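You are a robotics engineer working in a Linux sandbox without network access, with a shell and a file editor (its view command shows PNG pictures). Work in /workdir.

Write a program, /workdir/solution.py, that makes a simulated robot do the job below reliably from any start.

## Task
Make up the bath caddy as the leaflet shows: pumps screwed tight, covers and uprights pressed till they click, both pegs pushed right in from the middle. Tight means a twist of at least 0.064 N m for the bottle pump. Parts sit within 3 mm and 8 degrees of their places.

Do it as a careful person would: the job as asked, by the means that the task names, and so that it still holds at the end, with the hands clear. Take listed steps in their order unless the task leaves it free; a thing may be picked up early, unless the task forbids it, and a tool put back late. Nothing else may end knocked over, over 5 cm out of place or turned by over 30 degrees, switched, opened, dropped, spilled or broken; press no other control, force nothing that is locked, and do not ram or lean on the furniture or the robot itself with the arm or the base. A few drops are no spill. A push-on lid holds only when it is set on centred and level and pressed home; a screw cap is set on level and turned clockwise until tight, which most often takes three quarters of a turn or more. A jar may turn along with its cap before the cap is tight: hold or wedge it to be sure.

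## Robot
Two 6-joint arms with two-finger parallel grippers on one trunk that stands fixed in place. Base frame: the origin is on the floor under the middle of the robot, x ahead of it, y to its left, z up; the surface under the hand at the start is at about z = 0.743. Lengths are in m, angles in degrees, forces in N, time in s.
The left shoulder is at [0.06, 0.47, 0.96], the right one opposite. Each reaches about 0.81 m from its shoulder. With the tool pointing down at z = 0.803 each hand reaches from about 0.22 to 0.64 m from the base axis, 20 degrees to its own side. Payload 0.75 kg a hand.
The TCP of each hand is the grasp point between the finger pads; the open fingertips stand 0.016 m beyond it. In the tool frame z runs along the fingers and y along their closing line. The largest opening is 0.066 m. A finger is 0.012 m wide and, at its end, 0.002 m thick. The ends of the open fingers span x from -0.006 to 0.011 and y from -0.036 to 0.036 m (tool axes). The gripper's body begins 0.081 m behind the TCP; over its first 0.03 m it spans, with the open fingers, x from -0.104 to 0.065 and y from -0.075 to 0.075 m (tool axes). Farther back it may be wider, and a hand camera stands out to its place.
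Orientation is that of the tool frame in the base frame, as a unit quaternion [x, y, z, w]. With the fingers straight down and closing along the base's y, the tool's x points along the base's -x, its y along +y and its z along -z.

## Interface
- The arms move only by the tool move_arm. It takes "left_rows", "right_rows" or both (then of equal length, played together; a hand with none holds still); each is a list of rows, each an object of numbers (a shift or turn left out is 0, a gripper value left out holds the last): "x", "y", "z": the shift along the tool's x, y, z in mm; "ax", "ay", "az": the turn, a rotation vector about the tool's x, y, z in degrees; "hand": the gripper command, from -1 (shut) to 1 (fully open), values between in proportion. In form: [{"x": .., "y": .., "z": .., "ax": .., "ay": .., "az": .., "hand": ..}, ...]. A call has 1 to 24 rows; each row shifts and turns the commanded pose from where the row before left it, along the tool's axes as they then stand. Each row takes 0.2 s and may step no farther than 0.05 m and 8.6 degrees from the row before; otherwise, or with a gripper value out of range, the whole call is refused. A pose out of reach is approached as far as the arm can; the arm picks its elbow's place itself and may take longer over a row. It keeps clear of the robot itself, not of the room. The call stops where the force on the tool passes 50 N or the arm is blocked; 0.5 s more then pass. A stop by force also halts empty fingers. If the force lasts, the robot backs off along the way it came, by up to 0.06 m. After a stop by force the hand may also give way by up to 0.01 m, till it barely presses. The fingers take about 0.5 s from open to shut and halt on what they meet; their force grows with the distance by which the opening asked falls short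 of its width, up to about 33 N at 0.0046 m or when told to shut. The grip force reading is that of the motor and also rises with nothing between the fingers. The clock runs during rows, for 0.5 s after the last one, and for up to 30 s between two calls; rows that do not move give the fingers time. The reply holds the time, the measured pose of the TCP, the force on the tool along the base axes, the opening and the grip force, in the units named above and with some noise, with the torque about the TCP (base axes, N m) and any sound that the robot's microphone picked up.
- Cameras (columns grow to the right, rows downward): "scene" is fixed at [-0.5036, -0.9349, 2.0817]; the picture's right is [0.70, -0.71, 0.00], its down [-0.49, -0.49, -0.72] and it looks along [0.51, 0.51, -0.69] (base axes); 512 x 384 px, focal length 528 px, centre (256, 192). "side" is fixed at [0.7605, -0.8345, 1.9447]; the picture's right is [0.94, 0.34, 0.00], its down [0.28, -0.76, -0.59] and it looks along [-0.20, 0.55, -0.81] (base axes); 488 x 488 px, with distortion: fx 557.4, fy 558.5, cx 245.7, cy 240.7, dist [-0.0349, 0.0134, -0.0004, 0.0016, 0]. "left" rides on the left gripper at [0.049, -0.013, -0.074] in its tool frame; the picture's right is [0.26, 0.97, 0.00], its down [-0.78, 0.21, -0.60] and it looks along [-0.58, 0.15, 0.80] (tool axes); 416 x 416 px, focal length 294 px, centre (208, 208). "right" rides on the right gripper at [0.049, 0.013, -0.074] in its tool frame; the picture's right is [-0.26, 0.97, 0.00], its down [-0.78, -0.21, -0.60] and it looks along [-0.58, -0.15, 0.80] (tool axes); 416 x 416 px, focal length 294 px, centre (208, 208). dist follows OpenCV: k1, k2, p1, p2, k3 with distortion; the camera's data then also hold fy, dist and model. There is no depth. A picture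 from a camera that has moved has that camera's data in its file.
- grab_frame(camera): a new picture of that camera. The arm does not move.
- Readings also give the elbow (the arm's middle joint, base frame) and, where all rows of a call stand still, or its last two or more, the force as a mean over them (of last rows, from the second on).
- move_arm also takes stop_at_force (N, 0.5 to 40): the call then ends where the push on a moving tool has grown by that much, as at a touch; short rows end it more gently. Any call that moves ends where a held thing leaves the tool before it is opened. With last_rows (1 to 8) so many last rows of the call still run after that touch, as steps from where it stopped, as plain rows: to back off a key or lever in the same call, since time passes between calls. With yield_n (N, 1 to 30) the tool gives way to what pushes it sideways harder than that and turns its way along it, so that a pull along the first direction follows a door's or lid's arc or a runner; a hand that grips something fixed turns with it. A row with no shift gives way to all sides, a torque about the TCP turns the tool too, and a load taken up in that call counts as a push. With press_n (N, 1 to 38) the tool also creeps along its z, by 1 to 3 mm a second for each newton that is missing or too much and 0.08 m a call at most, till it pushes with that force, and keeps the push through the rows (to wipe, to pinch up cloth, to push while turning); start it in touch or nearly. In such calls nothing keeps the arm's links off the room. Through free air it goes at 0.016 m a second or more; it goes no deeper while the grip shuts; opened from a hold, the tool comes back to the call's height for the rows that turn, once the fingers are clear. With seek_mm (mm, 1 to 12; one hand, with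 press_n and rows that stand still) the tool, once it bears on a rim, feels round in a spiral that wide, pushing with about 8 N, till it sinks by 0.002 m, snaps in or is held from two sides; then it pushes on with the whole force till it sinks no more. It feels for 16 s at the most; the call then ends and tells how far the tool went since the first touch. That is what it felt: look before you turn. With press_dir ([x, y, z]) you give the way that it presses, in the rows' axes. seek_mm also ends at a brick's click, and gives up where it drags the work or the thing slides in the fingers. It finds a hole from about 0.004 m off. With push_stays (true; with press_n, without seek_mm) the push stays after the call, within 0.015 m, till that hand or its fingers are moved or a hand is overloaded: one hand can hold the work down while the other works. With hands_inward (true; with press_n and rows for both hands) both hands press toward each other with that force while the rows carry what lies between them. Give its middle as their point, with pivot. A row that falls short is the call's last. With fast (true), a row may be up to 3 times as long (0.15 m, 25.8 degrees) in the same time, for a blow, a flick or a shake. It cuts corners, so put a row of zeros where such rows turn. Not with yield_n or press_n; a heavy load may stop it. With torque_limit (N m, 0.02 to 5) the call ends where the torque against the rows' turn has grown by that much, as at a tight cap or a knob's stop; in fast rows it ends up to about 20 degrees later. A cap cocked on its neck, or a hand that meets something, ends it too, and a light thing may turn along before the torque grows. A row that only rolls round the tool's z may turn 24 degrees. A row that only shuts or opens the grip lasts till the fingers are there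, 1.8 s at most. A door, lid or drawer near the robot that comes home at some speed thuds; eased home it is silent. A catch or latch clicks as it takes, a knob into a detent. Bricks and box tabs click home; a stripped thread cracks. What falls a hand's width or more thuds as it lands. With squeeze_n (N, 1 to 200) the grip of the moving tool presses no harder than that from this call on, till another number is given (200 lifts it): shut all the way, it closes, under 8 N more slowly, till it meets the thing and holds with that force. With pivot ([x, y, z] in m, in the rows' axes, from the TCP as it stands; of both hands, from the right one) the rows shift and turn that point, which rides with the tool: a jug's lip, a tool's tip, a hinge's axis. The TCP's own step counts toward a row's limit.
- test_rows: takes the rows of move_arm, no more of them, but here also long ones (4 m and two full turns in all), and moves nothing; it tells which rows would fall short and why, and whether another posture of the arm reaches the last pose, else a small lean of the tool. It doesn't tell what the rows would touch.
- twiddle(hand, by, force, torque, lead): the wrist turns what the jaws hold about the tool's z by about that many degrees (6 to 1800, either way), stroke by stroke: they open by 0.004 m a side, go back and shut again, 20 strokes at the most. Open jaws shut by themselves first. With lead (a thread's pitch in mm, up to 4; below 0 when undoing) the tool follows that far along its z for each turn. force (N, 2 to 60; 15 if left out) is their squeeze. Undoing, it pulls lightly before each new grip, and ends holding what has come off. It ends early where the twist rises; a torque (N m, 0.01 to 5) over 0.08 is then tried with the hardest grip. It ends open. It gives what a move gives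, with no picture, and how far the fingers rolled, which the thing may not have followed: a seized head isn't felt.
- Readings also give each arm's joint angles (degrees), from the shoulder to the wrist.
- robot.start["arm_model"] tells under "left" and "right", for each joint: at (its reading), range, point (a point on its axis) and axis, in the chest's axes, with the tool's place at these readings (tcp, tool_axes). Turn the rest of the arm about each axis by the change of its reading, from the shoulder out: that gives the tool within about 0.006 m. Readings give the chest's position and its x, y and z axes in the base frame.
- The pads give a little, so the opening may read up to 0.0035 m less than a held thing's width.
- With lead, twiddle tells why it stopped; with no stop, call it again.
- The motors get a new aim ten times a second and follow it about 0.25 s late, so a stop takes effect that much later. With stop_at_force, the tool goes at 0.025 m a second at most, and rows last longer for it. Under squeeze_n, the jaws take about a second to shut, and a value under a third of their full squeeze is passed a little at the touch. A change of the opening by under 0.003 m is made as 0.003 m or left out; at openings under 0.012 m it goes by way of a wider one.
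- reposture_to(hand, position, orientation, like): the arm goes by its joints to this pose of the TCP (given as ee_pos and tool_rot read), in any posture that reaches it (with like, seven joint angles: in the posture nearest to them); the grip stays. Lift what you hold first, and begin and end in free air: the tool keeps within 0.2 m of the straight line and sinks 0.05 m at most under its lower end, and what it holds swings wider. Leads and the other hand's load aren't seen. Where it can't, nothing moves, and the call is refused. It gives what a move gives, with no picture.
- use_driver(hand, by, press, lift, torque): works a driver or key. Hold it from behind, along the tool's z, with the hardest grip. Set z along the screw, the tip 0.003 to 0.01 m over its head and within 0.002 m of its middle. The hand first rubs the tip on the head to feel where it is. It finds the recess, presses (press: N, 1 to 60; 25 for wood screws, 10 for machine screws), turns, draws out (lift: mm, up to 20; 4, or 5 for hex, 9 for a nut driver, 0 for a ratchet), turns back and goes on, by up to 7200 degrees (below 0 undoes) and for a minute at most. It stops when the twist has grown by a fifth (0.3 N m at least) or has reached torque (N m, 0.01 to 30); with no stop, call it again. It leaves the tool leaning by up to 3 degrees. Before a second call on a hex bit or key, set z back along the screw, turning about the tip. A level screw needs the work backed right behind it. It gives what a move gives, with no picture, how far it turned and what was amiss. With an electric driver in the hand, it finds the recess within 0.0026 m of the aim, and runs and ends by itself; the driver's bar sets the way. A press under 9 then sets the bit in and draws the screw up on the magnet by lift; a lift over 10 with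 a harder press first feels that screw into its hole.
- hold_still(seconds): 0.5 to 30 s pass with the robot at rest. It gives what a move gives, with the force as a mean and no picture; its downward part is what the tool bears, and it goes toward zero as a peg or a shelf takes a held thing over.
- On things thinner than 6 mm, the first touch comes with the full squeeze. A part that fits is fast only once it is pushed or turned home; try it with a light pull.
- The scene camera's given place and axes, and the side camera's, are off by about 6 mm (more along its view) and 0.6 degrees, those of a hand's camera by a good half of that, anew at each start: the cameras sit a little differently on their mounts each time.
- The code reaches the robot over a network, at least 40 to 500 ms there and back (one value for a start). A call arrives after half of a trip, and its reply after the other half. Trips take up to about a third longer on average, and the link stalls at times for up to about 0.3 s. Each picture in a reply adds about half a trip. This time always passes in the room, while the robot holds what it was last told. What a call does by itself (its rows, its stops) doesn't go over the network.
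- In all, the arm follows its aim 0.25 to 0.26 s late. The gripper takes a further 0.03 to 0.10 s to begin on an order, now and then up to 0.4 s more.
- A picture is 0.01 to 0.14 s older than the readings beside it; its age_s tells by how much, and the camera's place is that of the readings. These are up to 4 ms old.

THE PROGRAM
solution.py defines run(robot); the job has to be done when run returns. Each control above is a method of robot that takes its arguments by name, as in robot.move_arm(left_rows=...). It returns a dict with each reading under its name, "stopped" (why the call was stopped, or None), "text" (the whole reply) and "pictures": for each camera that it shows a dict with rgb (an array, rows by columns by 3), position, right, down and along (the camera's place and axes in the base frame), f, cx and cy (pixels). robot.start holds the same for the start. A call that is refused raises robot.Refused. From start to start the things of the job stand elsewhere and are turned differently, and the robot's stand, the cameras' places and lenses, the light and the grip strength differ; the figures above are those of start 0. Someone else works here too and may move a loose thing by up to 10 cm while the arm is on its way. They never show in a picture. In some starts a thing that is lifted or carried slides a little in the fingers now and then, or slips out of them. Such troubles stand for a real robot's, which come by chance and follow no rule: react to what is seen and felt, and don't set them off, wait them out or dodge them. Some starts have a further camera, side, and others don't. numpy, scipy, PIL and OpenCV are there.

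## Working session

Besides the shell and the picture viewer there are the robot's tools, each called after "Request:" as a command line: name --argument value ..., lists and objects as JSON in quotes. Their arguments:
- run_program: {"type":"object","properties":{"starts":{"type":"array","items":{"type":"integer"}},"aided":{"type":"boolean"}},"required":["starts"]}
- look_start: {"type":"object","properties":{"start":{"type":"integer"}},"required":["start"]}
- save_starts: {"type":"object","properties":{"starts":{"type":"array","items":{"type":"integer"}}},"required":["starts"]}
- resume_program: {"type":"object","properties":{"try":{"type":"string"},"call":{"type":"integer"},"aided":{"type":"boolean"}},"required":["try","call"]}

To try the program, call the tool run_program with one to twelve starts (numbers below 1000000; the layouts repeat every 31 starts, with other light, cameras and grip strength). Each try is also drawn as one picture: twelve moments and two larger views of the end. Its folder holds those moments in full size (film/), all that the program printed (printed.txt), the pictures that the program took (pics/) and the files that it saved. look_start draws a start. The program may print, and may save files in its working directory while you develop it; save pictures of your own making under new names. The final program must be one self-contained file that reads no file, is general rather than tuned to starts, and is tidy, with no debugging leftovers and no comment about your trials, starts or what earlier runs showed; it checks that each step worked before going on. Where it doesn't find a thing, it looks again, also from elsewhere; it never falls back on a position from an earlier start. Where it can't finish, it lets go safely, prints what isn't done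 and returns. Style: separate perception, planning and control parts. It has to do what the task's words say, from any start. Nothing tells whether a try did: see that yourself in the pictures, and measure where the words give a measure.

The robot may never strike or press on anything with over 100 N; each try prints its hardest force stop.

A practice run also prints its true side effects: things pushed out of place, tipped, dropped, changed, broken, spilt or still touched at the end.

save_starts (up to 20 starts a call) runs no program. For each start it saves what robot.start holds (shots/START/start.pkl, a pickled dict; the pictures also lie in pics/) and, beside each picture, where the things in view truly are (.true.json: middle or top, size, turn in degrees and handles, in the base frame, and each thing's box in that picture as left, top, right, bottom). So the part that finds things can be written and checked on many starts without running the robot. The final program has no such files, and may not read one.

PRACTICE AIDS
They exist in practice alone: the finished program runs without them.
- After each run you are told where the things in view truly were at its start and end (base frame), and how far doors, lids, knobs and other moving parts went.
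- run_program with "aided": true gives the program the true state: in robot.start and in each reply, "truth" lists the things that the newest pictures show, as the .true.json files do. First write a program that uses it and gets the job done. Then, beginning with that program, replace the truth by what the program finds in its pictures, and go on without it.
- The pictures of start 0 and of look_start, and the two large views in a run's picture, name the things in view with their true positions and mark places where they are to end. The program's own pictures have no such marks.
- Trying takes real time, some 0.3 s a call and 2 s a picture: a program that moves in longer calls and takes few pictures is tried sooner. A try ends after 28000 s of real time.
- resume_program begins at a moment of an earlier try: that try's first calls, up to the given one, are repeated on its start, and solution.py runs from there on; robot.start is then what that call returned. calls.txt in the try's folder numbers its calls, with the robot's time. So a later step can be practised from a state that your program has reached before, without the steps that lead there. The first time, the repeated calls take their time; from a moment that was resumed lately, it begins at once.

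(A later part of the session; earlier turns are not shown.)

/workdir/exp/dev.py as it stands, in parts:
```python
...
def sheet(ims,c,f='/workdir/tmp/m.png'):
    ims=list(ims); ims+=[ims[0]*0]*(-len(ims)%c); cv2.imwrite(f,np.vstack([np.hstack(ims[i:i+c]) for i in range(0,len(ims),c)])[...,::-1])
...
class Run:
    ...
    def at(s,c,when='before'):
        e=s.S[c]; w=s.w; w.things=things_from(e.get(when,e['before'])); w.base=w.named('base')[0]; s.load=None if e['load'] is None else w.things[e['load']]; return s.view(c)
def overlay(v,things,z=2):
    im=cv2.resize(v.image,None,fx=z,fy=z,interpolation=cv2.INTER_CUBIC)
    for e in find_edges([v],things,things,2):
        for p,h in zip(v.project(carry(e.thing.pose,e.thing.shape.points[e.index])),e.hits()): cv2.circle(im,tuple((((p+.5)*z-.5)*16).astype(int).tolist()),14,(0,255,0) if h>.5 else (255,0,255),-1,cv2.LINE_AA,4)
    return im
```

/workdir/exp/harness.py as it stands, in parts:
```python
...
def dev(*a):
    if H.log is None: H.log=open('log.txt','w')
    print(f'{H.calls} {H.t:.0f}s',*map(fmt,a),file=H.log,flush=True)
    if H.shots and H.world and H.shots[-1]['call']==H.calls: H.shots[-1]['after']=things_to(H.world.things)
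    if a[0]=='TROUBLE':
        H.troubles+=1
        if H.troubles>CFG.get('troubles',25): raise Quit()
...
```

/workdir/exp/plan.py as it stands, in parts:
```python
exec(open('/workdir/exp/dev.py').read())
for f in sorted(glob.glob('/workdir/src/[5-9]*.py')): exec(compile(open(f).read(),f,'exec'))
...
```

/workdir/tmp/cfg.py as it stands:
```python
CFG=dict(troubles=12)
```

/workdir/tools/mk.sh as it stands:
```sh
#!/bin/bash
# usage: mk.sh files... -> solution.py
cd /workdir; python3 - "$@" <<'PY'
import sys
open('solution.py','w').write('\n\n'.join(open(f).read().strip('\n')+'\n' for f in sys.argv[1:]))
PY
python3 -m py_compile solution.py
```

```bash
cd /workdir; cat src/80_handling.py src/90_task.py
```

```text
# ======================================================================================================
# Control: handling the parts
# ======================================================================================================

IN_HAND = np.r_[np.array([2, 0.5, 2]) * MM, np.radians([1, 4, 1])]     # how a thing can shift between the pads
PECKS = [(0, 0, 0), (0, 0, 0), (0, 1.5, 0), (0, -1.5, 0), (1.5, 0, 0), (-1.5, 0, 0), (0, 0, 1), (0, 0, -1),
         (2, 2, 0), (-2, -2, 0), (2, -2, 0), (-2, 2, 0)]       # mm, mm and degrees off the aim
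THREAD_LEAD = 3.5
RUNNING_TORQUE, TIGHT_TORQUE = 0.06, 0.12


def misfit(thing, pose):
    """By how many millimetres and degrees a thing is off a pose."""
    apart = np.linalg.norm(thing.middle - carry(pose, thing.shape.middle)) / MM
    relative = inverse(pose) @ thing.pose
    spin = wrap(heading(relative[:, 0]), thing.kind.period) if thing.kind.period else 0.0
    return apart, np.hypot(angle_between(relative[:3, 2], UP), spin)


def sits_at(thing, pose):
    apart, turned = misfit(thing, pose)
    return apart < 2.7 and turned < 6


class Handler(Workplace):
    """Takes things up, puts them down, and fits and fastens them in the caddy."""

    def approach(self, hold):
        arm = self.take_turn(hold.hand)
        self.travel(arm, hold.above, hold.opening)
        return arm

    def sight_thing(self, arm, thing):
        """Fit a thing to a view from just above it, and make sure that it is still where it was."""
        world, view, before = self.world, self.look(arm), thing.pose
        spread = leeway(4, 0.7, spin=6) if thing.rest.firm else leeway(4, 1, 2, 6)
        support = track([thing], [view], world.others(thing), spread, leeway(4, spin=5), 0.55)
        dev("sight", thing.kind.name, support, misfit(thing, before)) #DEV
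        if support < 0.35:
            thing.pose = before
            world.doubts.append(thing.middle)
        world.note_changes(view)
        if world.doubts or misfit(thing, before)[0] > 6 or misfit(thing, before)[1] > 9:
            raise Trouble(f"things have moved at the {thing.kind.name}")
        return thing.pose @ inverse(before)

    def sight_load(self, arm, views, scatter=IN_HAND * 2):
        """Fit the load's pose in the fingers to the views; returns their support."""
        thing, before = arm.load, arm.load.pose
        support = track([thing], views, self.world.others(thing), IN_HAND, scatter, 0.6, arm.tool @ shift(*PAD))
        dev("load", support, unscrew(shift(*-PAD) @ inverse(arm.tool) @ thing.pose @ inverse(arm.load_pose) @ shift(*PAD)) * MD, "op", arm.opening / MM) #DEV
        if support < 0.3:
            thing.pose = before
        arm.load_pose = inverse(arm.tool) @ thing.pose
        return support

    def sight_caddy(self, view, place):
        """Fit the caddy, and the parts that a place lies on, to a view."""
        world = self.world
        before = world.base.pose #DEV
        support = world.refit_caddy([view])
        dev("caddy", support, pose_gap(before, world.base.pose) * MD) #DEV
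        if support < 0.35:
            world.doubts.append(world.base.middle)
            raise Trouble("the caddy is not where it was")
        for host in world.hosts(place):
            before = host.middle #DEV
            world.refit_seated(host, [view])
            dev("host", (host.middle - before) / MM) #DEV

    def sight_place(self, arm, place, q):
        """Look at a place from posture q, or from near it if the place is out of sight there."""
        if self.world.shows(arm.view_from(q), place):
            self.travel(arm, q)
            view = self.look(arm)
        else:
            dev("roam") #DEV
            around = carry(self.world.seat(place), block(0.07, 0.07, (0, 0.05)))
            view, = self.look_round(arm, around, 1, (0.16, 0.28), near=q)
        self.sight_caddy(view, place)
        return view

    def pick(self, thing, hold):
        """Take a thing and lift it; returns the arm that has it."""
        arm = self.approach(hold)
        goal = self.sight_thing(arm, thing) @ hold.tool
        arm.glide(shift(z=0.85 * hold.rise) @ goal, goal, pace=12.0)
        dev("down", pose_gap(goal, arm.tool) * MD, "op", arm.opening / MM, hold.opening / MM) #DEV
        if arm.tool[2, 3] - goal[2, 3] > 5 * MM:
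            raise Trouble(f"the fingers have met something at the {thing.kind.name}")
        arm.settle(goal, PAD, 1.6 * MM, 2)
        arm.jaws(0, thing.kind.squeeze)
        dev("shut", pose_gap(goal, arm.tool) * MD, "op", arm.opening / MM, hold.width / MM) #DEV
        tools, widths, _ = grasps(thing.kind, self.world.scale)
        if arm.shut:
            self.world.doubts.append(thing.middle)
            raise Trouble(f"the fingers have missed the {thing.kind.name}")
        grasp = tools[hold.grasp]
        pose = min(alike(thing.kind, thing.pose), key=lambda pose: np.linalg.norm(pose_gap(pose @ grasp, goal)[3:]))
        offset = unscrew(shift(*-PAD) @ inverse(arm.tool) @ pose @ grasp @ shift(*PAD))
        arm.load, arm.load_pose = thing, about(PAD, screw(offset * [1, 0, 1, 0, 1, 0])) @ inverse(grasp)
        arm.glide(shift(z=hold.rise) @ arm.tool)
        square = abs(arm.opening + MM - widths[hold.grasp]) < 2.5 * MM
        if self.sight_load(arm, [self.look(arm)], IN_HAND * (2 if square else 5)) < 0.5 and not square:
            raise Trouble(f"the {thing.kind.name} is askew in the fingers")
        return arm

    def release(self, arm, hold):
        """Let go of the load where it is, and rise clear of it."""
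        arm.relax()
        arm.load = None
        arm.jaws(max(hold.opening, arm.opening + 5 * MM))
        arm.glide(shift(z=hold.rise) @ arm.tool)

    def put_down(self, arm, pose):
        """Leave the load on the table at a pose."""
        thing, leave = arm.load, plan_leave(self.world, arm, [pose], TABLE_RISE)
        destination = leave.tool @ arm.load_pose
        self.travel(arm, leave.above)
        self.sight_load(arm, [self.look(arm)])
        goal = destination @ inverse(arm.load_pose)
        arm.glide(shift(z=0.03) @ goal, shift(z=-1.5 * MM) @ goal, pace=10.0, free=False)
        dev("put", pose_gap(goal, arm.tool) * MD) #DEV
        self.release(arm, leave)
        thing.pose = shift(*(thing.pose - destination)[:2, 3]) @ destination
        thing.rest = min(thing.kind.rests, key=lambda rest: abs(rest.attitude[2, 2] - destination[2, 2]))

    def hover(self, arm, goal):
        arm.glide(goal, pace=8.0)
        arm.settle(goal, carry(arm.load_pose, arm.load.shape.corners), 0.9 * MM)
        dev("over", pose_gap(goal @ arm.load_pose, arm.load.pose) * MD) #DEV

    def lower_through(self, arm, goal, gates):
        """Lower the load to the goal through openings at those heights; returns the height of one that bars it."""
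        for gate in gates:
            self.hover(arm, shift(z=gate + 5 * MM) @ goal)
            arm.glide(shift(z=gate - 9 * MM) @ goal, pace=6.0, free=False)
            dev("gate", gate / MM, pose_gap(goal @ arm.load_pose, arm.load.pose) * MD) #DEV
            if arm.tool[2, 3] - goal[2, 3] > gate - 4 * MM:
                return gate
        arm.glide(shift(z=-3 * MM) @ goal, pace=6.0, free=False)
        dev("bottom", pose_gap(goal @ arm.load_pose, arm.load.pose) * MD) #DEV
        return None

    def slide_home(self, arm, goal, way):
        """Slide the load a way from the goal; if it is barred early, draw it back and return False."""
        self.hover(arm, shift(z=5 * MM) @ goal)
        arm.glide(shift(z=0.5 * MM) @ goal, pace=6.0, free=False)
        dev("landed", pose_gap(goal @ arm.load_pose, arm.load.pose) * MD) #DEV
        arm.glide(shift(*1.1 * way - 0.5 * MM * UP) @ goal, pace=4.0, free=False)
        gone = (arm.tool - goal)[:3, 3] @ way / (way @ way)
        dev("slid", gone, pose_gap(goal @ arm.load_pose, arm.load.pose) * MD) #DEV
        if gone < 0.62:
            arm.glide(shift(*-0.1 * way) @ goal, pace=6.0, free=False)
        return gone >= 0.62

    def insert(self, arm, place):
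        """Bring the load into its place and let go of it there."""
        world, thing, size = self.world, arm.load, MM * self.world.scale
        leave = plan_leave(world, arm, [world.landing(place)], place.rise(world.scale))
        facing = inverse(world.landing(place)) @ leave.tool @ arm.load_pose
        gates = [gate * size for gate in place.gates]
        self.sight_load(arm, [self.sight_place(arm, place, leave.above)])
        self.travel(arm, leave.above)
        for x, y, spin in PECKS:
            goal = world.landing(place) @ shift(x * MM, y * MM) @ turn("z", spin) @ facing @ inverse(arm.load_pose)
            if place.short:
                home = self.slide_home(arm, goal, (world.seat(place) - world.landing(place))[:3, 3])
            else:
                barred = self.lower_through(arm, goal, gates)
                home = barred is None
                if thing.kind.name == "cover" and barred == gates[0] == place.gates[0] * size:
                    arm.load_pose = inverse(arm.tool) @ end_for_end(thing)
                    raise Trouble("the cover is upside down")
                gates = [gate for gate in gates if home or gate <= barred]
            if home:
                self.release(arm, leave)
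                thing.pose = shift(z=max(0.0, (world.landing(place) - thing.pose)[2, 3])) @ thing.pose
                return
            arm.glide(shift(z=max(gates, default=0) + 10 * MM) @ goal, pace=8.0)
            view = self.look(arm)
            self.sight_load(arm, [view])
            if world.shows(view, place):
                self.sight_caddy(view, place)
        raise Trouble(f"the {place} does not go in")

    def inspect(self, arm, thing, place, pose):
        """Fit a thing that should be at a pose on the caddy, looking from more sides if it seems not to be."""
        world = self.world
        on_base, others = inverse(world.base.pose) @ pose, world.others(thing)
        views = [self.sight_place(arm, place, arm.posture)]
        support = fit_things([thing], views, others, leeway(1.5, 1, 2, 2))
        dev("inspect", support, misfit(thing, world.base.pose @ on_base), (inverse(world.base.pose @ on_base) @ thing.pose)[:3, 3] / MM) #DEV
        if support < 0.5 or not sits_at(thing, world.base.pose @ on_base):
            views = self.look_round(arm, thing.corners, 4, (0.15, 0.26))
            world.refit_caddy(views)
            support = track([thing], views, others, leeway(3, 3, 5, 5), leeway(6, 8, 8, 8), 0.55)
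            dev("inspect more", support, misfit(thing, world.base.pose @ on_base), (inverse(world.base.pose @ on_base) @ thing.pose)[:3, 3] / MM) #DEV
            if support < 0.35:
                world.lose(thing)
                raise Trouble(f"the {thing.kind.name} is not where it was put")
        if not sits_at(thing, world.base.pose @ on_base):
            return False
        thing.pose = world.base.pose @ on_base
        world.refit_seated(thing, views)
        return True

    def press_home(self, thing, forces=(10, 17, 24, 31, 38)):
        """Press a thing down with the fingertips, harder and harder till it clicks; returns whether it did."""
        hold = plan_press(self.world, thing)
        on_thing = inverse(thing.pose) @ hold.tool
        arm = self.approach(hold)
        self.sight_caddy(self.look(arm), thing.place)
        goal, clicks = thing.pose @ on_thing, arm.clicks
        arm.glide(shift(z=5 * MM) @ goal, pace=10.0)
        arm.settle(shift(z=5 * MM) @ goal, PAD, 1.4 * MM, 2)
        arm.glide(shift(z=-2 * MM) @ goal, pace=4.0, free=False)
        for force in forces:
            if arm.clicks > clicks or np.linalg.norm((arm.tool - goal)[:3, 3]) > 6 * MM:
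                break
            arm.bear_down(goal, force)
            dev("press", force, pose_gap(goal, arm.tool) * MD, arm.reply[arm.hand + "_force"]) #DEV
        arm.relax()
        arm.glide(shift(z=hold.rise) @ arm.tool)
        return self.inspect(arm, thing, thing.place, self.world.seat(thing.place)) and arm.clicks > clicks

    def screw_tight(self, pump):
        """Turn a pump stroke by stroke till it is tight; returns whether it then sits on its bottle."""
        world = self.world
        arm = self.approach(plan_stroke(world, pump)[0])
        view = self.look(arm)
        self.sight_caddy(view, pump.place)
        fit_things([pump], [view], world.others(pump), leeway(1.5, 0.5))
        hold, sweep = plan_stroke(world, pump)
        grip, lowest = hold.tool, hold.tool[2, 3] - (pump.pose - world.seat(pump.place))[2, 3]
        turned, snug, tight = 0.0, False, False
        arm.glide(shift(z=0.04) @ grip, grip, pace=12.0)
        for _ in range(14):
            arm.settle(grip, np.zeros(3), MM)
            arm.jaws(0)
            roll, width = arm.motors[5], arm.opening
            dev("grip", pose_gap(grip, arm.tool) * MD, width / MM) #DEV
            if abs(width - hold.width) < 3 * MM:
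                if snug:
                    tight = bool(arm.roll(36, 3, torque_limit=TIGHT_TORQUE)) or arm.opening < width - 0.5 * MM
                else:
                    snug = bool(arm.roll(sweep, 8, THREAD_LEAD, torque_limit=RUNNING_TORQUE))
            stroke = arm.motors[5] - roll
            turned += stroke
            dev("stroke", stroke, turned, snug, tight, pose_gap(grip, arm.tool)[:3] / MM, arm.opening / MM) #DEV
            arm.jaws(hold.opening)
            if tight or turned > 1100 or abs(width - hold.width) >= 3 * MM:
                break
            grip = shift(z=max(-THREAD_LEAD * MM * stroke / 360, lowest - grip[2, 3])) @ grip
            arm.roll(-stroke, 22)
        arm.glide(shift(z=hold.rise) @ arm.tool)
        pump.pose = shift(z=(lowest if tight else grip[2, 3]) - hold.tool[2, 3]) @ pump.pose
        return self.inspect(arm, pump, pump.place, world.seat(pump.place)) and tight

    def squeeze_home(self, peg):
        """Squeeze a peg right into its upright; returns whether its head then touches the tenon."""
        world = self.world
        hold = plan_squeeze(world, peg)
        on_peg = inverse(peg.pose) @ hold.tool
        arm = self.approach(hold)
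        self.sight_caddy(self.look(arm), peg.place)
        goal = peg.pose @ on_peg
        arm.glide(shift(z=0.02) @ goal, goal, pace=8.0)
        arm.settle(goal, PAD, MM)
        arm.jaws(0)
        gap = arm.opening - 33.4 * MM * world.scale
        dev("squeezed", pose_gap(goal, arm.tool) * MD, gap / MM) #DEV
        arm.jaws(hold.opening)
        arm.glide(shift(z=hold.rise) @ arm.tool)
        peg.pose = world.seat(peg.place) @ shift(-max(gap, 0.0))
        return self.inspect(arm, peg, peg.place, world.seat(peg.place)) and abs(gap + MM) < 2 * MM
# ======================================================================================================
# The task
# ======================================================================================================

TRIES = 6


class Job(Handler):
    """Follows the leaflet step by step, and recovers when a step goes wrong."""

    def __init__(self, robot, world):
        super().__init__(robot, world)
        self.setbacks = (Trouble, robot.Refused)
        self.finished = set()
        self.under_way = None       # the part that was last moved toward a place

    def persist(self, tries, action, *arguments):
        """Try an action until it says that it is done; returns whether it came to that."""
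        for _ in range(tries):
            try:
                self.tidy_up()
                if action(*arguments):
                    return True
            except self.setbacks as setback:
                print(f"Trying again: {setback}.")
                dev("TROUBLE", setback) #DEV
        return False

    def tidy_up(self):
        """Get the hands empty and clear, and the scene known."""
        world = self.world
        for arm in self.arms.values():
            thing = arm.load
            if thing and arm.shut:
                arm.load = None
                world.lose(thing)
            self.back_out(arm)
            if arm.load:
                self.put_down(arm, plan_unloading(world, arm))
                world.doubts.append(thing.middle)
        self.clear_doubts()

    def get_bearings(self):
        if self.world.mat: return True #DEV
        self.survey()
        base = self.world.base
        base.pose = max(base.pose @ turn("z", [0, 180]), key=lambda pose: pose[0, 0] - pose[1, 0])
        return True

    def carry_out(self, move, place=None):
        """Pick a thing up and put it in its place, or else down on the table; returns the arm if it was placed."""
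        thing, take = move.thing, move.take
        dev("MOVE", thing.kind.name, take.hand, take.grasp, "final" if move.final else "via", "cost", take.cost, move.cost, "at", thing.middle / MM, "tilt", angle_between(take.tool[:3, 2], -UP), "q", take.posture.round()) #DEV
        self.world.failures[thing.kind, take.hand, take.grasp] += 1
        arm, placing = self.pick(thing, take), place and move.final
        if placing:
            self.insert(arm, place)
        else:
            self.put_down(arm, move.destination)
        self.world.failures[thing.kind, take.hand, take.grasp] -= 1
        return arm if placing else None

    def clear_away(self, things, reserved):
        """Move one of the things to a free spot."""
        move = next(filter(None, (plan_clearing(self.world, thing, reserved) for thing in things)), None)
        if move:
            self.carry_out(move)
        return bool(move)

    def station_base(self):
        """One move toward having the base where the hands can do everything at it; True once it is there."""
        world, base = self.world, self.world.base
        stations, takes = stations_for_base(world), takes_of(world, base)
        for pose, blockers in stations:
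            if np.array_equal(pose, base.pose):
                return True
            leaves = holds(world, base.kind, pose, TABLE_RISE)
            if best_pair(takes, leaves)[0] < 5:
                if not blockers:
                    cost, take, _ = best_pair(takes, leaves)
                    self.carry_out(Move(base, take, pose, cost, False))
                    return False
                if self.clear_away(blockers, [Thing(base.kind, pose)]):
                    return False
        raise Trouble("there is no room for the base within reach")

    def plan_filling(self, place):
        """The best move that brings some loose part toward a place, or None."""
        world = self.world
        spares = [thing for thing in world.loose if thing.kind.name == place.part]
        for skewed in (False, True):
            choices = [(thing, takes_of(world, thing, skewed)) for thing in spares]
            for thing, takes in sorted(choices, key=lambda choice: least_cost(choice[1]) - 9 * (choice[0] is self.under_way)):
                move = takes and plan_move(world, thing, takes, world.landing(place), place.rise(world.scale))
                if move:
                    return move
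        return None

    def make_way(self, place):
        """Clear away something that keeps the fingers from a place or from the parts for it."""
        world = self.world
        for thing in [thing for thing in world.loose if thing.kind.name == place.part]:
            for pose, rise in ((thing.pose, pick_rise(thing)), (world.landing(place), place.rise(world.scale))):
                if self.clear_away(*in_the_way(world, thing, pose, rise)):
                    return True
        return False

    def fill(self, place):
        """One move toward having the right part in a place; True once it is there."""
        world = self.world
        if world.occupant(place):
            return True
        move = self.plan_filling(place)
        if not move:
            if not self.make_way(place):
                self.search()
            return False
        thing = self.under_way = move.thing
        clicks = self.arms[move.take.hand].clicks
        arm = self.carry_out(move, place)
        if not arm:
            return False
        thing.rest = Rest(firm=False)
        expected = world.landing(place)
        if place.short:
            expected = expected @ shift((inverse(expected) @ thing.pose)[0, 3])
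        if not self.inspect(arm, thing, place, expected):
            raise Trouble(f"the {place} does not sit right")
        thing.place = place
        if not place.fastening or (place.fastening == "press" and arm.clicks > clicks):
            self.finished.add(place)
        return True

    def complete(self, place):
        """Fill a place and fasten its part; True once both are done."""
        if self.fill(place) and place not in self.finished:
            fasten = {"screw": self.screw_tight, "press": self.press_home, "squeeze": self.squeeze_home}[place.fastening]
            if not fasten(self.world.occupant(place)):
                raise Trouble(f"the {place} is not fast yet")
            self.finished.add(place)
        return place in self.finished

    def make_up_caddy(self):
        if not self.persist(3, self.get_bearings):
            return
        checkpoint(self, "survey") #DEV
        if len(self.world.caddy) == 1:
            self.persist(12, self.station_base)
        for step in LEAFLET:
            for place in step * 2:
                if place not in self.finished:
                    checkpoint(self, place) #DEV
                    self.persist(TRIES, self.complete, place)
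            if not self.finished.issuperset(step):
                return

    def withdraw(self):
        for arm in self.arms.values():
            self.park(arm)
        return True


def run(robot):
    job = Job(robot, World(robot.start))
    job.make_up_caddy()
    job.persist(4, job.withdraw)
    undone = [str(place) for step in LEAFLET for place in step if place not in job.finished]
    print("Not done: " + ", ".join(undone) + "." if undone else "The caddy is made up.")
```

```bash
cd /workdir; cat src/48_world.py src/70_hands.py; cat exp/dev.py | grep -n "^def \|^class \|    def "
```

```text
# ======================================================================================================
# Perception: what is known of the scene
# ======================================================================================================

class World:
    """The table, the things on it, the kit's size and the arms' errors."""

    def __init__(self, start):
        self.calibration = {
            hand: Calibration(hand, inverse(read_tool(hand, start)) @ read_camera(start["pictures"][hand]))
            for hand in HANDS}
        self.table, self.scale = 0.743, 1.0
        self.base = self.mat = None
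        self.things, self.mat_colours = [], {}
        self.doubts = []                # spots round which the scene may have changed
        self.failures = Counter()       # by kind, hand and grasp
        self.rng = np.random.default_rng(0)

    @property
    def fixtures(self):
        return [thing for thing in self.things if not thing.kind.pinches]

    @property
    def caddy(self):
        return [self.base] + [thing for thing in self.things if thing.place]

    @property
    def loose(self):
        return self.others(*self.fixtures, *self.caddy)

    def named(self, name):
        return [thing for thing in self.things if thing.kind.name == name]

    def others(self, *things):
        return [thing for thing in self.things if thing not in things]

    def lacking(self, kind):
        return COUNT.get(kind.name, 1) - len(self.named(kind.name))

    def occupant(self, place):
        return next((thing for thing in self.things if thing.place is place), None)

    def hosts(self, place):
        """The parts of the caddy, other than the base, that a place lies on."""
        return [thing for thing in self.caddy[1:] if thing.kind.name.endswith(place.host)
                and (place.part == "handle" or np.allclose(thing.place.position[:2], place.position[:2], atol=10))]

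    def seat(self, place):
        """The pose of a part that is home in its place, given how its hosts truly stand."""
        pose, hosts = self.base.pose @ place.seat(self.scale), self.hosts(place)
        if not hosts:
            return pose
        near_top = 0.92 * hosts[0].shape.corners[:, 2].max() * UP
        drawn = np.array([carry(self.base.pose @ host.place.seat(self.scale), near_top) for host in hosts])
        true = np.array([carry(host.pose, near_top) for host in hosts])
        spin = turn("z", heading(true[-1] - true[0]) - heading(drawn[-1] - drawn[0]))
        return shift(*(true - drawn).mean(0)[:2]) @ pose @ spin

    def landing(self, place):
        return self.seat(place) @ shift(-place.short * MM * self.scale, 0, place.proud * MM * self.scale)

    def rescale(self, rise, factor):
        self.table += rise
        self.scale *= factor
        for kind in KINDS.values():
            kind.shape.resize(factor)
        for thing in self.things:
            thing.pose = shift(z=rise) @ thing.pose

    def ground(self, pitch):
        """Points all over the table, as far as it is known."""
        points = np.array([(x, y, self.table) for x in np.arange(0.24, 0.86, pitch) for y in np.arange(-0.66, 0.67, pitch)])
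        return points[self.mat.distance(points) < 0] if self.mat else points

    def lose(self, thing):
        self.doubts.append(thing.middle)
        if thing is not self.base:
            self.things.remove(thing)

    def take_stock(self, views):
        """Calibrate the arms on the views of the whole table, and find everything in them."""
        refine_calibration(self, views)
        for hand in HANDS:
            self.mat_colours[hand] = mat_colour([view for view in views if view.hand == hand], self.table)
        for view in views:
            view.label(self.mat_colours[view.hand])
        grid = ColourGrid(views, self.table, self.things)
        self.mat = find_mat(grid)
        self.things += find_leaflet(grid)
        self.find_lacking(views)
        refine_calibration(self, views)
        for thing in self.others(*self.named("leaflet")):
            if confirm(thing, views, self.others(thing)) < 0.48:
                self.doubts.append(thing.middle)

    def find_lacking(self, views, area=WORK_AREA, floors=(0.0,)):
        """Look in the views for whatever belongs to the kit and has no known place."""
        grid = ColourGrid(views, self.table, self.things, area)
        for kind in filter(self.lacking, KINDS.values()):
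            self.things += detect(self, grid, kind, self.lacking(kind), self.things, floors)
            if kind.name in ("handle", "upright"):
                grid = ColourGrid(views, self.table, self.things, area)

    def update(self, views, covered):
        """Bring up to date the part of the table whose points the views cover."""
        def within(thing, margin):
            return np.linalg.norm((covered - thing.middle)[:, :2], axis=1).min() < margin

        if within(self.base, 0.08) and self.refit_caddy(best_views(self.base, views, 5)) < 0.45:
            self.find_caddy(views)
        for thing in self.loose:
            if within(thing, 0.03) and confirm(thing, views, self.others(thing)) < 0.45:
                self.things.remove(thing)
        area = np.array([covered.min(0) - 0.15, covered.max(0) + 0.15])[:, :2]
        self.find_lacking(views, area, (0.0, self.base.shape.corners[:, 2].max()))

    def refit_caddy(self, views):
        """Fit the base and all that sits in it, as one body, to the views; returns their support."""
        caddy, pose = self.caddy, self.base.pose
        level = shift(*pose[:2, 3], self.table) @ turn("z", heading(pose[:, 0]))
        move_together(caddy, level @ inverse(pose))
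        support = track(caddy, views, self.others(*caddy), leeway(3, 1, 0.2, 1.5), leeway(8, spin=3), 0.5)
        if support < 0.35:
            move_together(caddy, level @ inverse(self.base.pose))
        return support

    def shows(self, view, place):
        """Whether a view takes in enough of the caddy round a place."""
        spot = self.seat(place)[:2, 3]
        found = find_edges([view], self.caddy, self.caddy + self.fixtures, 2)
        return sum(np.sum(np.linalg.norm(edges.linearised()[0][:, :2] - spot, axis=1) < 0.06) for edges in found) > 30

    def refit_seated(self, thing, views):
        """Fit a seated part, with what is fastened on top of it, within the play that its seat leaves."""
        stack = [thing] + [part for part in self.caddy[1:] if part.place.host == "bottle" and thing in self.hosts(part.place)]
        play = leeway(0.3, tilt=1, spin=1) if thing.kind.name == "upright" else leeway(1, spin=2)
        fit_things(stack, views, self.others(*stack), play, (7, 4, 2), thing.pose)

    def find_caddy(self, views):
        """Look for the base anew, and bring along what sits in it."""
        others = self.others(*self.caddy)
        for base in detect(self, ColourGrid(views, self.table, others), self.base.kind, 1, others):
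            pose = max(base.pose @ turn("z", [0, 180]), key=lambda pose: pose[:, 0] @ self.base.pose[:, 0])
            move_together(self.caddy, pose @ inverse(self.base.pose))

    def note_changes(self, view):
        """Put in doubt the places of loose things where a view shows the bare mat."""
        for thing in self.loose:
            if np.mean(view.room_at(carry(thing.pose, thing.shape.core)) > 1) > 0.7:
                others = self.others(thing)
                if (colour_support(thing, [view], others)[1] > 0.6
                        and edge_support(find_edges([view], [thing], others, 3)) < 0.2):
                    self.doubts.append(thing.middle)
# ======================================================================================================
# Control: both arms among the things
# ======================================================================================================

PARKED = {hand: posture(hand, shift(0.29, 0.49 * SIDE[hand], 1.07) @ TOOL_DOWN) for hand in HANDS}
UNEXPLORED = solid("unexplored", block((230, 1000), 1600, (0, 935)))
LEAFLET_ZONE = solid("leaflet zone", np.vstack([block((590, 1200), 800, (0, 740)), block((830, 1200), 800, (0, 1340))]))
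GRIPPER_HULL = solid("gripper", block((-130, 95), 200, (-250, 40)))


class Workplace:
    """The two arms and the world: moving about and looking."""

    def __init__(self, robot, world):
        self.world = world
        self.arms = {hand: Arm(robot, hand, world.calibration[hand]) for hand in HANDS}
        self.working = None

    def obstacles(self, arm):
        world = self.world
        unknown = [UNEXPLORED] * bool(world.mat is None or world.doubts) + [LEAFLET_ZONE] * (not world.named("leaflet"))
        other = Thing(GRIPPER_HULL.kind, self.arms[OTHER[arm.hand]].tool)
        return world.others(arm.load) + unknown + [TRUNK, other]

    def travel(self, arm, goal, opening=None):
        if not opening and np.abs(arm.posture - goal).max() < 3:
            return
        points = gripper_points(max(opening, arm.opening)) if opening else arm.outline()
        route = plan_route(self.world, arm.hand, arm.posture, goal, points, self.obstacles(arm))
        arm.follow(route[1:], opening=opening)

    def back_out(self, arm):
        """Lift the tool straight up until it is clear of everything."""
        tools = shift(z=np.arange(0, 0.13, 0.01)) @ arm.tool
        postures = posture(arm.hand, tools)
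        count = max(1, int(np.cumprod(joint_margin(postures) > -5).sum()))
        gaps = distance_to(self.world.others(arm.load), carry(tools[:count], arm.outline()), 0.012).min(1)
        if gaps.argmax():
            arm.glide(tools[gaps.argmax()], free=False)

    def park(self, arm):
        self.travel(arm, PARKED[arm.hand])

    def take_turn(self, hand):
        """The arm of that hand, with the other one out of its way."""
        self.park(self.arms[OTHER[hand]])
        if self.working != hand:
            self.working = hand
            self.arms[hand].anchor()
        return self.arms[hand]

    def look(self, arm):
        view = arm.look()
        return view.label(self.world.mat_colours[arm.hand]) if self.world.mat_colours else view

    def look_round(self, arm, targets, count, distances, variety=0.0, near=None):
        """Views of the targets from several places."""
        points, opening = (arm.outline(), None) if arm.load else (gripper_points(FULL_OPENING), FULL_OPENING)
        postures = lookouts(self.world, arm.hand, targets, distances, points, self.obstacles(arm))
        views = []
        for q in plan_views(self.world, arm.hand, postures, targets, count, arm.posture if near is None else near, variety):
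            self.travel(arm, q, opening)
            views.append(self.look(arm))
        if not views:
            raise Trouble("there is no place to look from")
        return views

    def look_over_half(self, hand, count):
        ground = self.world.ground(0.04) + 0.03 * UP
        return self.look_round(self.take_turn(hand), ground[ground[:, 1] * SIDE[hand] > 0], count, (0.24, 0.42), 0.1)

    def survey(self):
        """Look over the table, calibrate both arms on the base, and find the kit."""
        world = self.world
        views, close_ups, sightings = [], [], []
        for hand in HANDS:
            views += self.look_over_half(hand, 13)
            sightings += [sight_base(view, world.table) for view in views[len(sightings):]]
            support, base = max(sightings, key=lambda sighting: sighting[0])
            targets = carry(base.pose if support > 0.5 else shift(0.48, 0, world.table), rim(0, 0, 0.2, 0.12, 0.028))
            close_ups += self.look_round(self.arms[hand], targets, 11, (0.26, 0.4), 1.0)
        self.views = views, close_ups #DEV
        if not calibrate_on_base(world, close_ups):
            raise Trouble("the base is not to be seen")
        world.take_stock(views + close_ups)

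    def clear_doubts(self):
        """Look closely wherever the scene may have changed."""
        world = self.world
        while world.doubts:
            spot, ground = world.doubts[0], world.ground(0.03) + 0.03 * UP
            near = ground[np.argsort(np.linalg.norm(ground - spot, axis=1))[:55]]
            world.update(self.look_round(self.take_turn(nearer_hand(spot)), near, 7, (0.22, 0.36)), near)
            world.doubts = [other for other in world.doubts if np.linalg.norm(other - spot) > 0.05]

    def search(self):
        """Look over the whole table again."""
        views = [view for hand in HANDS for view in self.look_over_half(hand, 14)]
        self.world.update(views, self.world.ground(0.03))
4:def World0(mounts):
6:def load(run):
11:def ortho(views,z,x0=.2,x1=.92,y0=-.7,y1=.7,res=.0015):
18:def draw(im,pr,things):
22:def sheet(ims,c,f='/workdir/tmp/m.png'):
24:def virt(v,p,half,size,up=UP):
28:    def pr(X): Y=(X-e)@Rv.T@Kv.T; return Y[...,:2]/Y[...,2:]
30:def compare(w,truth):
42:class Run:
43:    def __init__(s,run):
46:    def view(s,c):
48:    def at(s,c,when='before'):
50:def overlay(v,things,z=2):
```

```bash
cd /workdir; sed -n 40,62p exp/dev.py; awk '$1>=275 && $1<=410' runs/028_start16/log.txt | cut -c1-150; ls runs/028_start16 | tr '\n' ' '; cat dev/*.py 2>/dev/null | head -5; cat tools/dev.sh
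```

```text
exec(open('/workdir/exp/state.py').read())
MD=np.r_[[1000]*3,[57.3]*3]
class Run:
    def __init__(s,run):
        s.d=f'/workdir/runs/{run}'; s.w=world_from(s.d+'/world.pkl'); s.S={e['call']:e for e in pickle.load(open(s.d+'/shots.pkl','rb'))}
        fs=sorted((f for f in glob.glob(s.d+'/pics/*.png')),key=lambda f:int(os.path.basename(f).split('_')[0])); s.F=dict(zip(list(s.S)[::-1],fs[::-1]))
    def view(s,c):
        e=s.S[c]; v=View(dict(rgb=cv2.imread(s.F[c])[...,::-1],f=e.get('f',294.),cx=208,cy=208),e['hand'],e['motors'],e['opening']).locate(s.w.calibration[e['hand']]); return v.label(s.w.mat_colours[v.hand])
    def at(s,c,when='before'):
        e=s.S[c]; w=s.w; w.things=things_from(e.get(when,e['before'])); w.base=w.named('base')[0]; s.load=None if e['load'] is None else w.things[e['load']]; return s.view(c)
def overlay(v,things,z=2):
    im=cv2.resize(v.image,None,fx=z,fy=z,interpolation=cv2.INTER_CUBIC)
    for e in find_edges([v],things,things,2):
        for p,h in zip(v.project(carry(e.thing.pose,e.thing.shape.points[e.index])),e.hits()): cv2.circle(im,tuple((((p+.5)*z-.5)*16).astype(int).tolist()),14,(0,255,0) if h>.5 else (255,0,255),-1,cv2.LINE_AA,4)
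    return im
275 582s caddy 0.80 [0.1 0.1 0.2 -0 0 -0.1]
275 582s inspect 0.86 [1.8 0.6] [-0.5 0.2 1.7]
275 582s ===== back left pump cpu 36 real 422
275 582s MOVE pump left 8 final cost 1.57 2.70 at [573.5 225.2 758.8] tilt 44.4 q [-12 46 92 -73 36 111]
280 594s sight pump 0.92 [0.7 0.4]
281 597s down [0.5 0.4 0.8 -0.3 -0.2 0.2] op 50.9 50.8
282 600s shut [1 0.9 0.3 0 -0 0.2] op 25.9 26.8
284 603s load 0.79 [-1.3 -0 1.4 0 0.3 0] op 25.9
288 611s caddy 0.75 [-1 1.1 1.4 0.1 -0.1 -0.6]
288 611s host [-0 0.3 -0]
288 611s load 0.90 [0.1 0 -0.2 0 0.1 0.1] op 25.9
289 614s over [0.2 0.2 0.3 -0.2 0 0.2]
290 616s gate 69.1 [0 1.3 59.5 0.3 0.1 0.1]
293 623s over [-0.5 -0.2 -0.6 -0 0 -0.1]
294 626s gate 8.26 [1.4 -1.2 5.6 -0 -0.4 -0.2]
297 629s load 0.86 [0 0 -0 -0.1 -0 -0.2] op 25.9
297 629s caddy 0.72 [0.1 -0.2 0.2 0.1 -0.1 0.4]
297 629s host [-0.4 0.4 -0]
301 637s over [-0.6 0 0.1 0.1 -0 -0]
302 639s gate 8.26 [1.9 -1.5 5.3 -0 -0.7 -0.3]
305 643s load 0.87 [-0 0 0 -0 0.1 -0.1] op 25.9
305 643s caddy 0.79 [0.2 -0 -0.6 0 0 -0]
305 643s host [-0.1 0.2 -0]
306 646s over [0.1 0.4 -0.5 0.1 -0 0]
307 648s gate 8.26 [2.7 -1.2 5.7 -0 -0.8 0.1]
309 650s load 0.86 [0 0 -0 -0 -0.1 -0] op 25.9
309 650s caddy 0.67 [-0.2 -0.1 0.1 0 0 -0.1]
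309 650s host [-0 0 -0]
311 655s over [0 -0.4 -0.4 0 -0.1 -0.2]
312 658s gate 8.26 [1.9 -2.3 5.9 -0.5 -0.7 0.1]
315 661s load 0.86 [0.1 -0 -0.1 0 0.2 0] op 25.9
315 661s caddy 0.71 [0.2 -0.1 -0 -0.1 0 0.1]
315 661s host [0.1 -0 0]
316 664s over [-0.2 0.6 -0.2 0.3 -0.2 -0]
317 666s gate 8.26 [1.9 -2.1 6.2 -0.2 -0.6 -0.1]
319 669s load 0.84 [-0 -0 -0 0 -0 0] op 25.9
319 669s caddy 0.68 [-0.1 0.1 0.2 0.1 -0 0.1]
319 669s host [0.3 -0.1 0]
323 676s over [0.2 -0.4 1.2 -0.2 -0.1 0.2]
324 679s gate 8.26 [2.1 -0.6 5.6 -0.1 -0.8 0.1]
327 683s load 0.88 [0 0 -0 -0.1 0.1 -0.1] op 25.9
327 683s caddy 0.70 [0.2 0.4 -0.4 0 0 0.1]
327 683s host [0.1 0 0]
328 686s over [-0.2 0.5 0.2 -0.1 0.2 -0.2]
329 688s gate 8.26 [1.8 -1.5 1.2 -0.4 -0.4 0.1]
330 690s bottom [1.2 -0.8 -0.3 -0.1 -0.3 0]
335 697s caddy 0.71 [0.1 -0.7 0.3 -0.3 -0.1 -0.3]
335 697s host [-0.5 0 -0]
335 697s inspect 0.81 [0.4 0.2] [0.1 -0.2 -0.1]
338 707s caddy 0.64 [0.8 -0.7 0.1 -0.1 -0.1 -0.1]
338 707s host [-0.4 0.6 -0]
340 712s grip [-0.5 -1 -0.8 -0.3 0.1 0.1] 25.6
342 726s stroke 319.7 319.7 False False [0.7 -0.3 -3.6] 25.6
348 741s grip [1.4 -0.3 1.5 -0.4 -0.2 -0.1] 25.2
350 756s stroke 319.4 639.1 False False [3.1 -0.2 1.7] 25.2
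355 768s grip [1.4 -0.9 -1.3 -0.2 -0.2 0] 25.4
356 775s    >> stopped in row 21 (left hand): the torque grew by the amount asked
357 776s stroke 155.2 794.3 True False [2.3 1.3 -2.5] 25.4
363 789s grip [0.7 -0.8 0 -0.2 -0.3 -0.2] 24.8
364 790s    >> stopped in row 3 (left hand): the torque grew by the amount asked
365 792s stroke 5.80 800.1 True True [0.6 -0.4 0.8] 24.8
368 796s caddy 0.26 [0 -0 -1.1 0.4 0.2 -0]
368 796s TROUBLE the caddy is not where it was
389 847s caddy 0.25 [0 0 0 -0 -0 0]
389 847s TROUBLE the caddy is not where it was
410 900s caddy 0.26 [0 -0 0 -0 -0 0]
410 900s TROUBLE the caddy is not where it was
calls.txt cp113.pkl cp126.pkl cp145.pkl cp166.pkl cp192.pkl cp214.pkl cp238.pkl cp256.pkl cp275.pkl cp474.pkl cp728.pkl ctl.pkl film film.png log.txt pics printed.txt shots.pkl solution.py world.pkl #!/bin/bash
# usage: dev.sh 'dict(resume=..., stop=[...], troubles=..)'
cd /workdir; echo "CFG=${1:-dict()}" > tmp/cfg.py; tools/mk.sh src/*.py exp/state.py tmp/cfg.py exp/harness.py
```

```bash
cd /workdir; cat src/40_views.py
```

```text
# ======================================================================================================
# Perception: pictures, and fitting models to their edges
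# ======================================================================================================

# Tints against the mat: log red over green, log blue over green, and log brightness.
TINTS = {
    "mat": [(0, 0, 0), (0, 0, -0.5), (-0.05, 0.02, -1.0)],
    "white": [(0.17, -0.12, 0.7), (0.13, -0.08, 0.3)],
    "black": [(0.14, -0.08, -0.35), (0.14, -0.08, -0.9)],
    "wood": [(0.3, -0.4, 0.7), (0.36, -0.62, 0.4), (0.36, -0.55, 0.0)],
    "brown": [(0.39, -0.25, -0.1), (0.35, -0.3, -0.7)],
    "orange": [(0.6, -0.85, 0.2), (0.58, -0.5, 0.2), (0.65, -1.15, 0.0)],
    "red": [(0.85, -0.25, -0.1), (0.95, -0.5, -0.3)],
    "yellow": [(0.35, -1.15, 0.1), (0.4, -1.8, -0.2)],
    "green": [(-0.25, -0.65, -0.3)],
    "pink": [(0.66, 0.06, 0.2)],
    "blue": [(-0.08, 0.42, -0.45), (-0.4, 0.42, -0.7), (-0.2, 0.2, -0.2)],
}
LABELS = ["unseen", *TINTS]
TINT_WEIGHT = np.float32([1.0, 0.8, 0.25])


def log_colour(rgb):
    return np.log(rgb.astype(np.float32) + 12) @ np.float32([[1, -1, 0], [0, -1, 1], [1 / 3] * 3]).T


def sample(image, pixels, method=cv2.INTER_LINEAR):
    """The image's values at an array of (column, row) places."""
    flat = pixels.reshape(len(pixels), -1, 2).astype(np.float32)
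    return cv2.remap(image, flat, None, method).reshape(pixels.shape[:-1] + image.shape[2:])


class View:
    """One picture of a hand's camera, with the camera's place."""

    def __init__(self, picture, hand, motors, opening):
        self.image = cv2.GaussianBlur(np.asarray(picture["rgb"], np.uint8), (0, 0), 0.6)
        self.focal, self.centre = picture["f"], np.array([picture["cx"], picture["cy"]]) - 0.5
        self.hand, self.motors, self.opening = hand, motors, opening
        self.labels = None

    def locate(self, calibration):
        """Place the camera by its arm's calibration, and note how far each pixel is from the fingers."""
        free = np.zeros(self.image.shape[:2], np.uint8)
        free[1:-1, 1:-1] = 1
        self.place(calibration.mount)
        for corners in finger_solids(self.opening):
            cv2.fillConvexPoly(free, cv2.convexHull(self.project(corners * MM).round().astype(np.int32)), 0)
        self.room = np.clip(cv2.distanceTransform(free, cv2.DIST_L2, 3) - 3, 0, 255).astype(np.uint8)
        return self.place(calibration.tool(self.motors) @ calibration.mount)

    def place(self, camera):
        self.camera, self.to_camera, self.eye = camera, inverse(camera), camera[:3, 3]
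        return self

    def project(self, points):
        local = carry(self.to_camera, points)
        return local[..., :2] / np.maximum(local[..., 2:], 0.004) * self.focal + self.centre

    def room_at(self, points):
        return sample(self.room, self.project(points), cv2.INTER_NEAREST)

    def label(self, mat):
        """Name each pixel's colour, given the mat's colour in this camera."""
        tint = log_colour(self.image) - np.float32(mat)
        on_mat = (np.abs(tint[..., :2]).max(-1) < 0.04) & (self.room > 0)
        if on_mat.mean() > 0.05:
            tint[..., 2] -= np.clip(np.percentile(tint[on_mat, 2], 60), -0.35, 0.35)
        centres = np.float32([tint for tints in TINTS.values() for tint in tints]) * TINT_WEIGHT
        owners = np.uint8([LABELS.index(name) for name, tints in TINTS.items() for _ in tints])
        nearness = (tint * TINT_WEIGHT).reshape(-1, 3) @ centres.T - 0.5 * np.sum(centres ** 2, 1)
        self.labels = owners[nearness.argmax(1)].reshape(self.room.shape) * (self.room > 0)
        return self


def mat_colour(views, table):
    """The colour of the bluish mat in one camera's pictures of the table."""
    ground = np.array([(x, y, table) for x in np.arange(0.35, 0.75, 0.02) for y in np.arange(-0.5, 0.5, 0.02)])
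    colours = np.vstack([log_colour(sample(view.image, view.project(ground)))[view.room_at(ground) > 0]
                         for view in views])
    blueness = colours[:, 1] - colours[:, 0]
    return np.median(colours[np.abs(blueness - np.percentile(blueness, 70)) < 0.08], 0)


def unhidden(points, eye, things):
    """Which of the points can be seen from the eye past the things."""
    seen = np.ones(len(points), bool)
    if not len(points):
        return seen
    points = points + unit(eye - points) * 3.5 * MM
    middle = points.mean(0)
    spread = np.linalg.norm(points - middle, axis=1).max()
    for thing in things:
        offset, sight = thing.middle - middle, unit(eye - middle)
        if np.linalg.norm(offset - sight * max(offset @ sight, 0)) < spread + thing.shape.radius:
            to_thing = inverse(thing.pose)
            seen[seen] = ~thing.shape.hides(carry(to_thing, points[seen]), carry(to_thing, eye))
    return seen


class Edges:
    """The edges that a view shows within some pixels of where a thing's model puts them."""

    def __init__(self, view, thing, others, reach):
        self.view, self.thing = view, thing
        index, outline = thing.shape.edges_facing(carry(inverse(thing.pose), view.eye))
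        points = carry(thing.pose, thing.shape.points[index])
        seen = view.room_at(points) > min(reach, 3)
        seen[seen] = unhidden(points[seen], view.eye, [thing] + [other for other in others if other is not thing])
        self.index, self.outline = index[seen], outline[seen]
        self.count = len(self.index)
        if self.count:
            self._search(points[seen], reach)

    def _search(self, points, reach):
        pixels = self.view.project(points)
        tangents = self.thing.shape.tangents[self.index] @ self.thing.pose[:3, :3].T
        along = unit(self.view.project(points + tangents * MM) - pixels)
        self.across = along[:, ::-1] * [1, -1]
        steps = np.arange(-reach - 1, reach + 1.01, 0.5)
        line = pixels[:, None] + self.across[:, None] * steps[:, None]
        before, on, after = (sample(self.view.image, line + along[:, None] * k).astype(np.float32) for k in (-1, 0, 1))
        profile = (before + on + after) / 3
        slope = np.linalg.norm(profile[:, 2:] - profile[:, :-2], axis=2)
        skew = np.linalg.norm(after - before, axis=2)[:, 2:-2] / 2
        left, centre, right = slope[:, :-2], slope[:, 1:-1], slope[:, 2:]
        peaks = centre * ((centre >= left) & (centre >= right) & (centre > 1.5 * skew))
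        best = np.arange(self.count), (peaks / (1 + (steps[2:-2] / reach) ** 2)).argmax(1)
        fine = 0.25 * (left - right)[best] / np.minimum((left - 2 * centre + right)[best], -1e-6)
        self.pixels = pixels + self.across * (steps[2:-2][best[1]] + np.clip(fine, -0.3, 0.3))[:, None]
        self.weight = np.clip((peaks[best] - 3) / 7, 0, 1)

    def linearised(self):
        """The model's points, the gradients of their pixel positions across the edges, and the misses."""
        view = self.view
        points = carry(self.thing.pose, self.thing.shape.points[self.index])
        local = carry(view.to_camera, points)
        pixels = local[:, :2] / local[:, 2:] * view.focal
        pulls = np.c_[self.across * view.focal, -np.sum(self.across * pixels, 1)] / local[:, 2:]
        return points, pulls @ view.camera[:3, :3].T, np.sum((self.pixels - view.centre - pixels) * self.across, 1)

    def hits(self):
        """For each point, how surely the picture has an edge within a pixel or half a millimetre of it."""
        _, pulls, miss = self.linearised()
        return self.weight * (np.abs(miss) < np.maximum(1.0, 0.6 * MM * np.linalg.norm(pulls, axis=1)))


def find_edges(views, things, others, reach):
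    found = (Edges(view, thing, others, reach) for view in views for thing in things)
    return [edges for edges in found if edges.count > 3]


def edge_support(found):
    """The share of the modelled edges that the pictures bear out; outlines count most."""
    if not found:
        return 0.0
    importance = np.concatenate([np.where(edges.outline, 1.0, 0.4) for edges in found])
    return float(np.concatenate([edges.hits() for edges in found]) @ importance / (importance.sum() + 5))


def robust_step(system, miss, weight, tolerance, spread, so_far):
    """One Gauss-Newton step that discounts outliers; spread is the prior's, so_far the way already gone."""
    step = np.zeros(system.shape[1])
    for slack in (3, 1.5, 1, 1):
        trust = weight / (1 + ((miss - system @ step) / (tolerance * slack)) ** 2)
        normal = system.T @ (system * trust[:, None]) + np.diag(spread ** -2.0)
        step = np.linalg.solve(normal, system.T @ (trust * miss) - so_far / spread ** 2)
    return step


def leeway(across=10.0, up=0.001, tilt=0.001, spin=15.0):
    """Prior spread of a pose: millimetres across and up, degrees of tilt and of spin."""
    return np.r_[np.array([across, across, up]) * MM, np.radians([tilt, tilt, spin])]


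def move_together(things, motion):
    """Move things as one body; a round thing alone is not spun about its axis, since no picture shows that."""
    for thing in things:
        pose = screw(unscrew(motion @ thing.pose))
        if len(things) == 1 and not thing.kind.period:
            pose[:3, :3] = (swing(thing.pose[:3, 2], pose[:3, 2]) @ thing.pose)[:3, :3]
        thing.pose = pose


def fit_things(things, views, others, spread, reaches=(5, 3, 2), frame=None):
    """Move the things, as one body, onto the edges in the views; returns the edges' support.

    The spread holds along and about the axes of the frame, by default an upright one in the first thing's middle.
    """
    frame = shift(*things[0].middle) if frame is None else frame
    so_far, found = np.zeros(6), []
    for reach in reaches:
        found = find_edges(views, things, [*things, *others], reach)
        if not found:
            break
        points, pulls, miss = map(np.concatenate, zip(*(edges.linearised() for edges in found)))
        blur = np.hypot(0.9, 0.4 * MM * np.linalg.norm(pulls, axis=1))
        points, pulls = carry(inverse(frame), points), pulls @ frame[:3, :3] / blur[:, None]
        weight = np.concatenate([edges.weight for edges in found])
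        step = robust_step(np.c_[pulls, np.cross(points, pulls)], miss / blur, weight, reach / 4, spread, so_far)
        so_far += step
        move_together(things, frame @ screw(step) @ inverse(frame))
    return edge_support(found)


def track(things, views, others, spread, scatter, enough, frame=None):
    """Fit things where they are thought to be and, while the support is not enough, from places scattered round."""
    frame = shift(*things[0].middle) if frame is None else frame
    jolts = np.random.default_rng(0).normal(size=(24, 6)) * scatter * np.linspace(0, 1, 24)[:, None] ** 0.3
    start, best = things[0].pose, (-1.0, 0.0, None)
    for jolt in jolts:
        move_together(things, frame @ screw(jolt) @ inverse(frame) @ start @ inverse(things[0].pose))
        support = fit_things(things, views, others, spread, (9, 5, 3, 2), frame)
        best = max(best, (support - 0.08 * jolt.any(), support, things[0].pose), key=lambda trial: trial[0])
        if best[1] >= enough:
            break
    move_together(things, best[2] @ inverse(things[0].pose))
    return best[1]


def best_views(thing, views, count):
    """The views that show most of a thing, from close by and from different sides."""
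    points = carry(thing.pose, thing.shape.points[::max(1, len(thing.shape.points) // 30)])
    sights = np.array([view.eye for view in views]) - thing.middle
    merit = np.array([np.mean(view.room_at(points) > 1) for view in views]) / np.linalg.norm(sights, axis=1)
    chosen = []
    while len(chosen) < count and merit.max() > 0:
        chosen.append(merit.argmax())
        merit *= np.clip(angle_between(sights, sights[chosen[-1]]) / 25, 0.3, 1)
        merit[chosen[-1]] = 0
    return [views[i] for i in chosen]
```

```bash
cd /workdir; export OMP_NUM_THREADS=1; cat > exp/ov.py <<'E'
# ov.py RUN call[:after][:all] ... -> overlays
import sys
exec(open('/workdir/exp/dev.py').read())
R=Run(sys.argv[1]); ims=[]
for a in sys.argv[2:]:
    p=a.split(':'); c=max(k for k in R.S if k<=int(p[0])); v=R.at(c,'after' if 'a' in p else 'before'); w=R.w
    th=w.things if 'all' in p else [] if 'raw' in p else w.caddy+([R.load] if R.load else [])
    im=overlay(v,th,1.5); cv2.putText(im,str(c),(5,20),0,.6,(255,255,0),2); ims.append(im)
sheet(ims,min(3,len(ims)) if len(ims)!=4 else 2)
E
python exp/ov.py 028_start16 338:a 368 516
```

```text
(no output)
```

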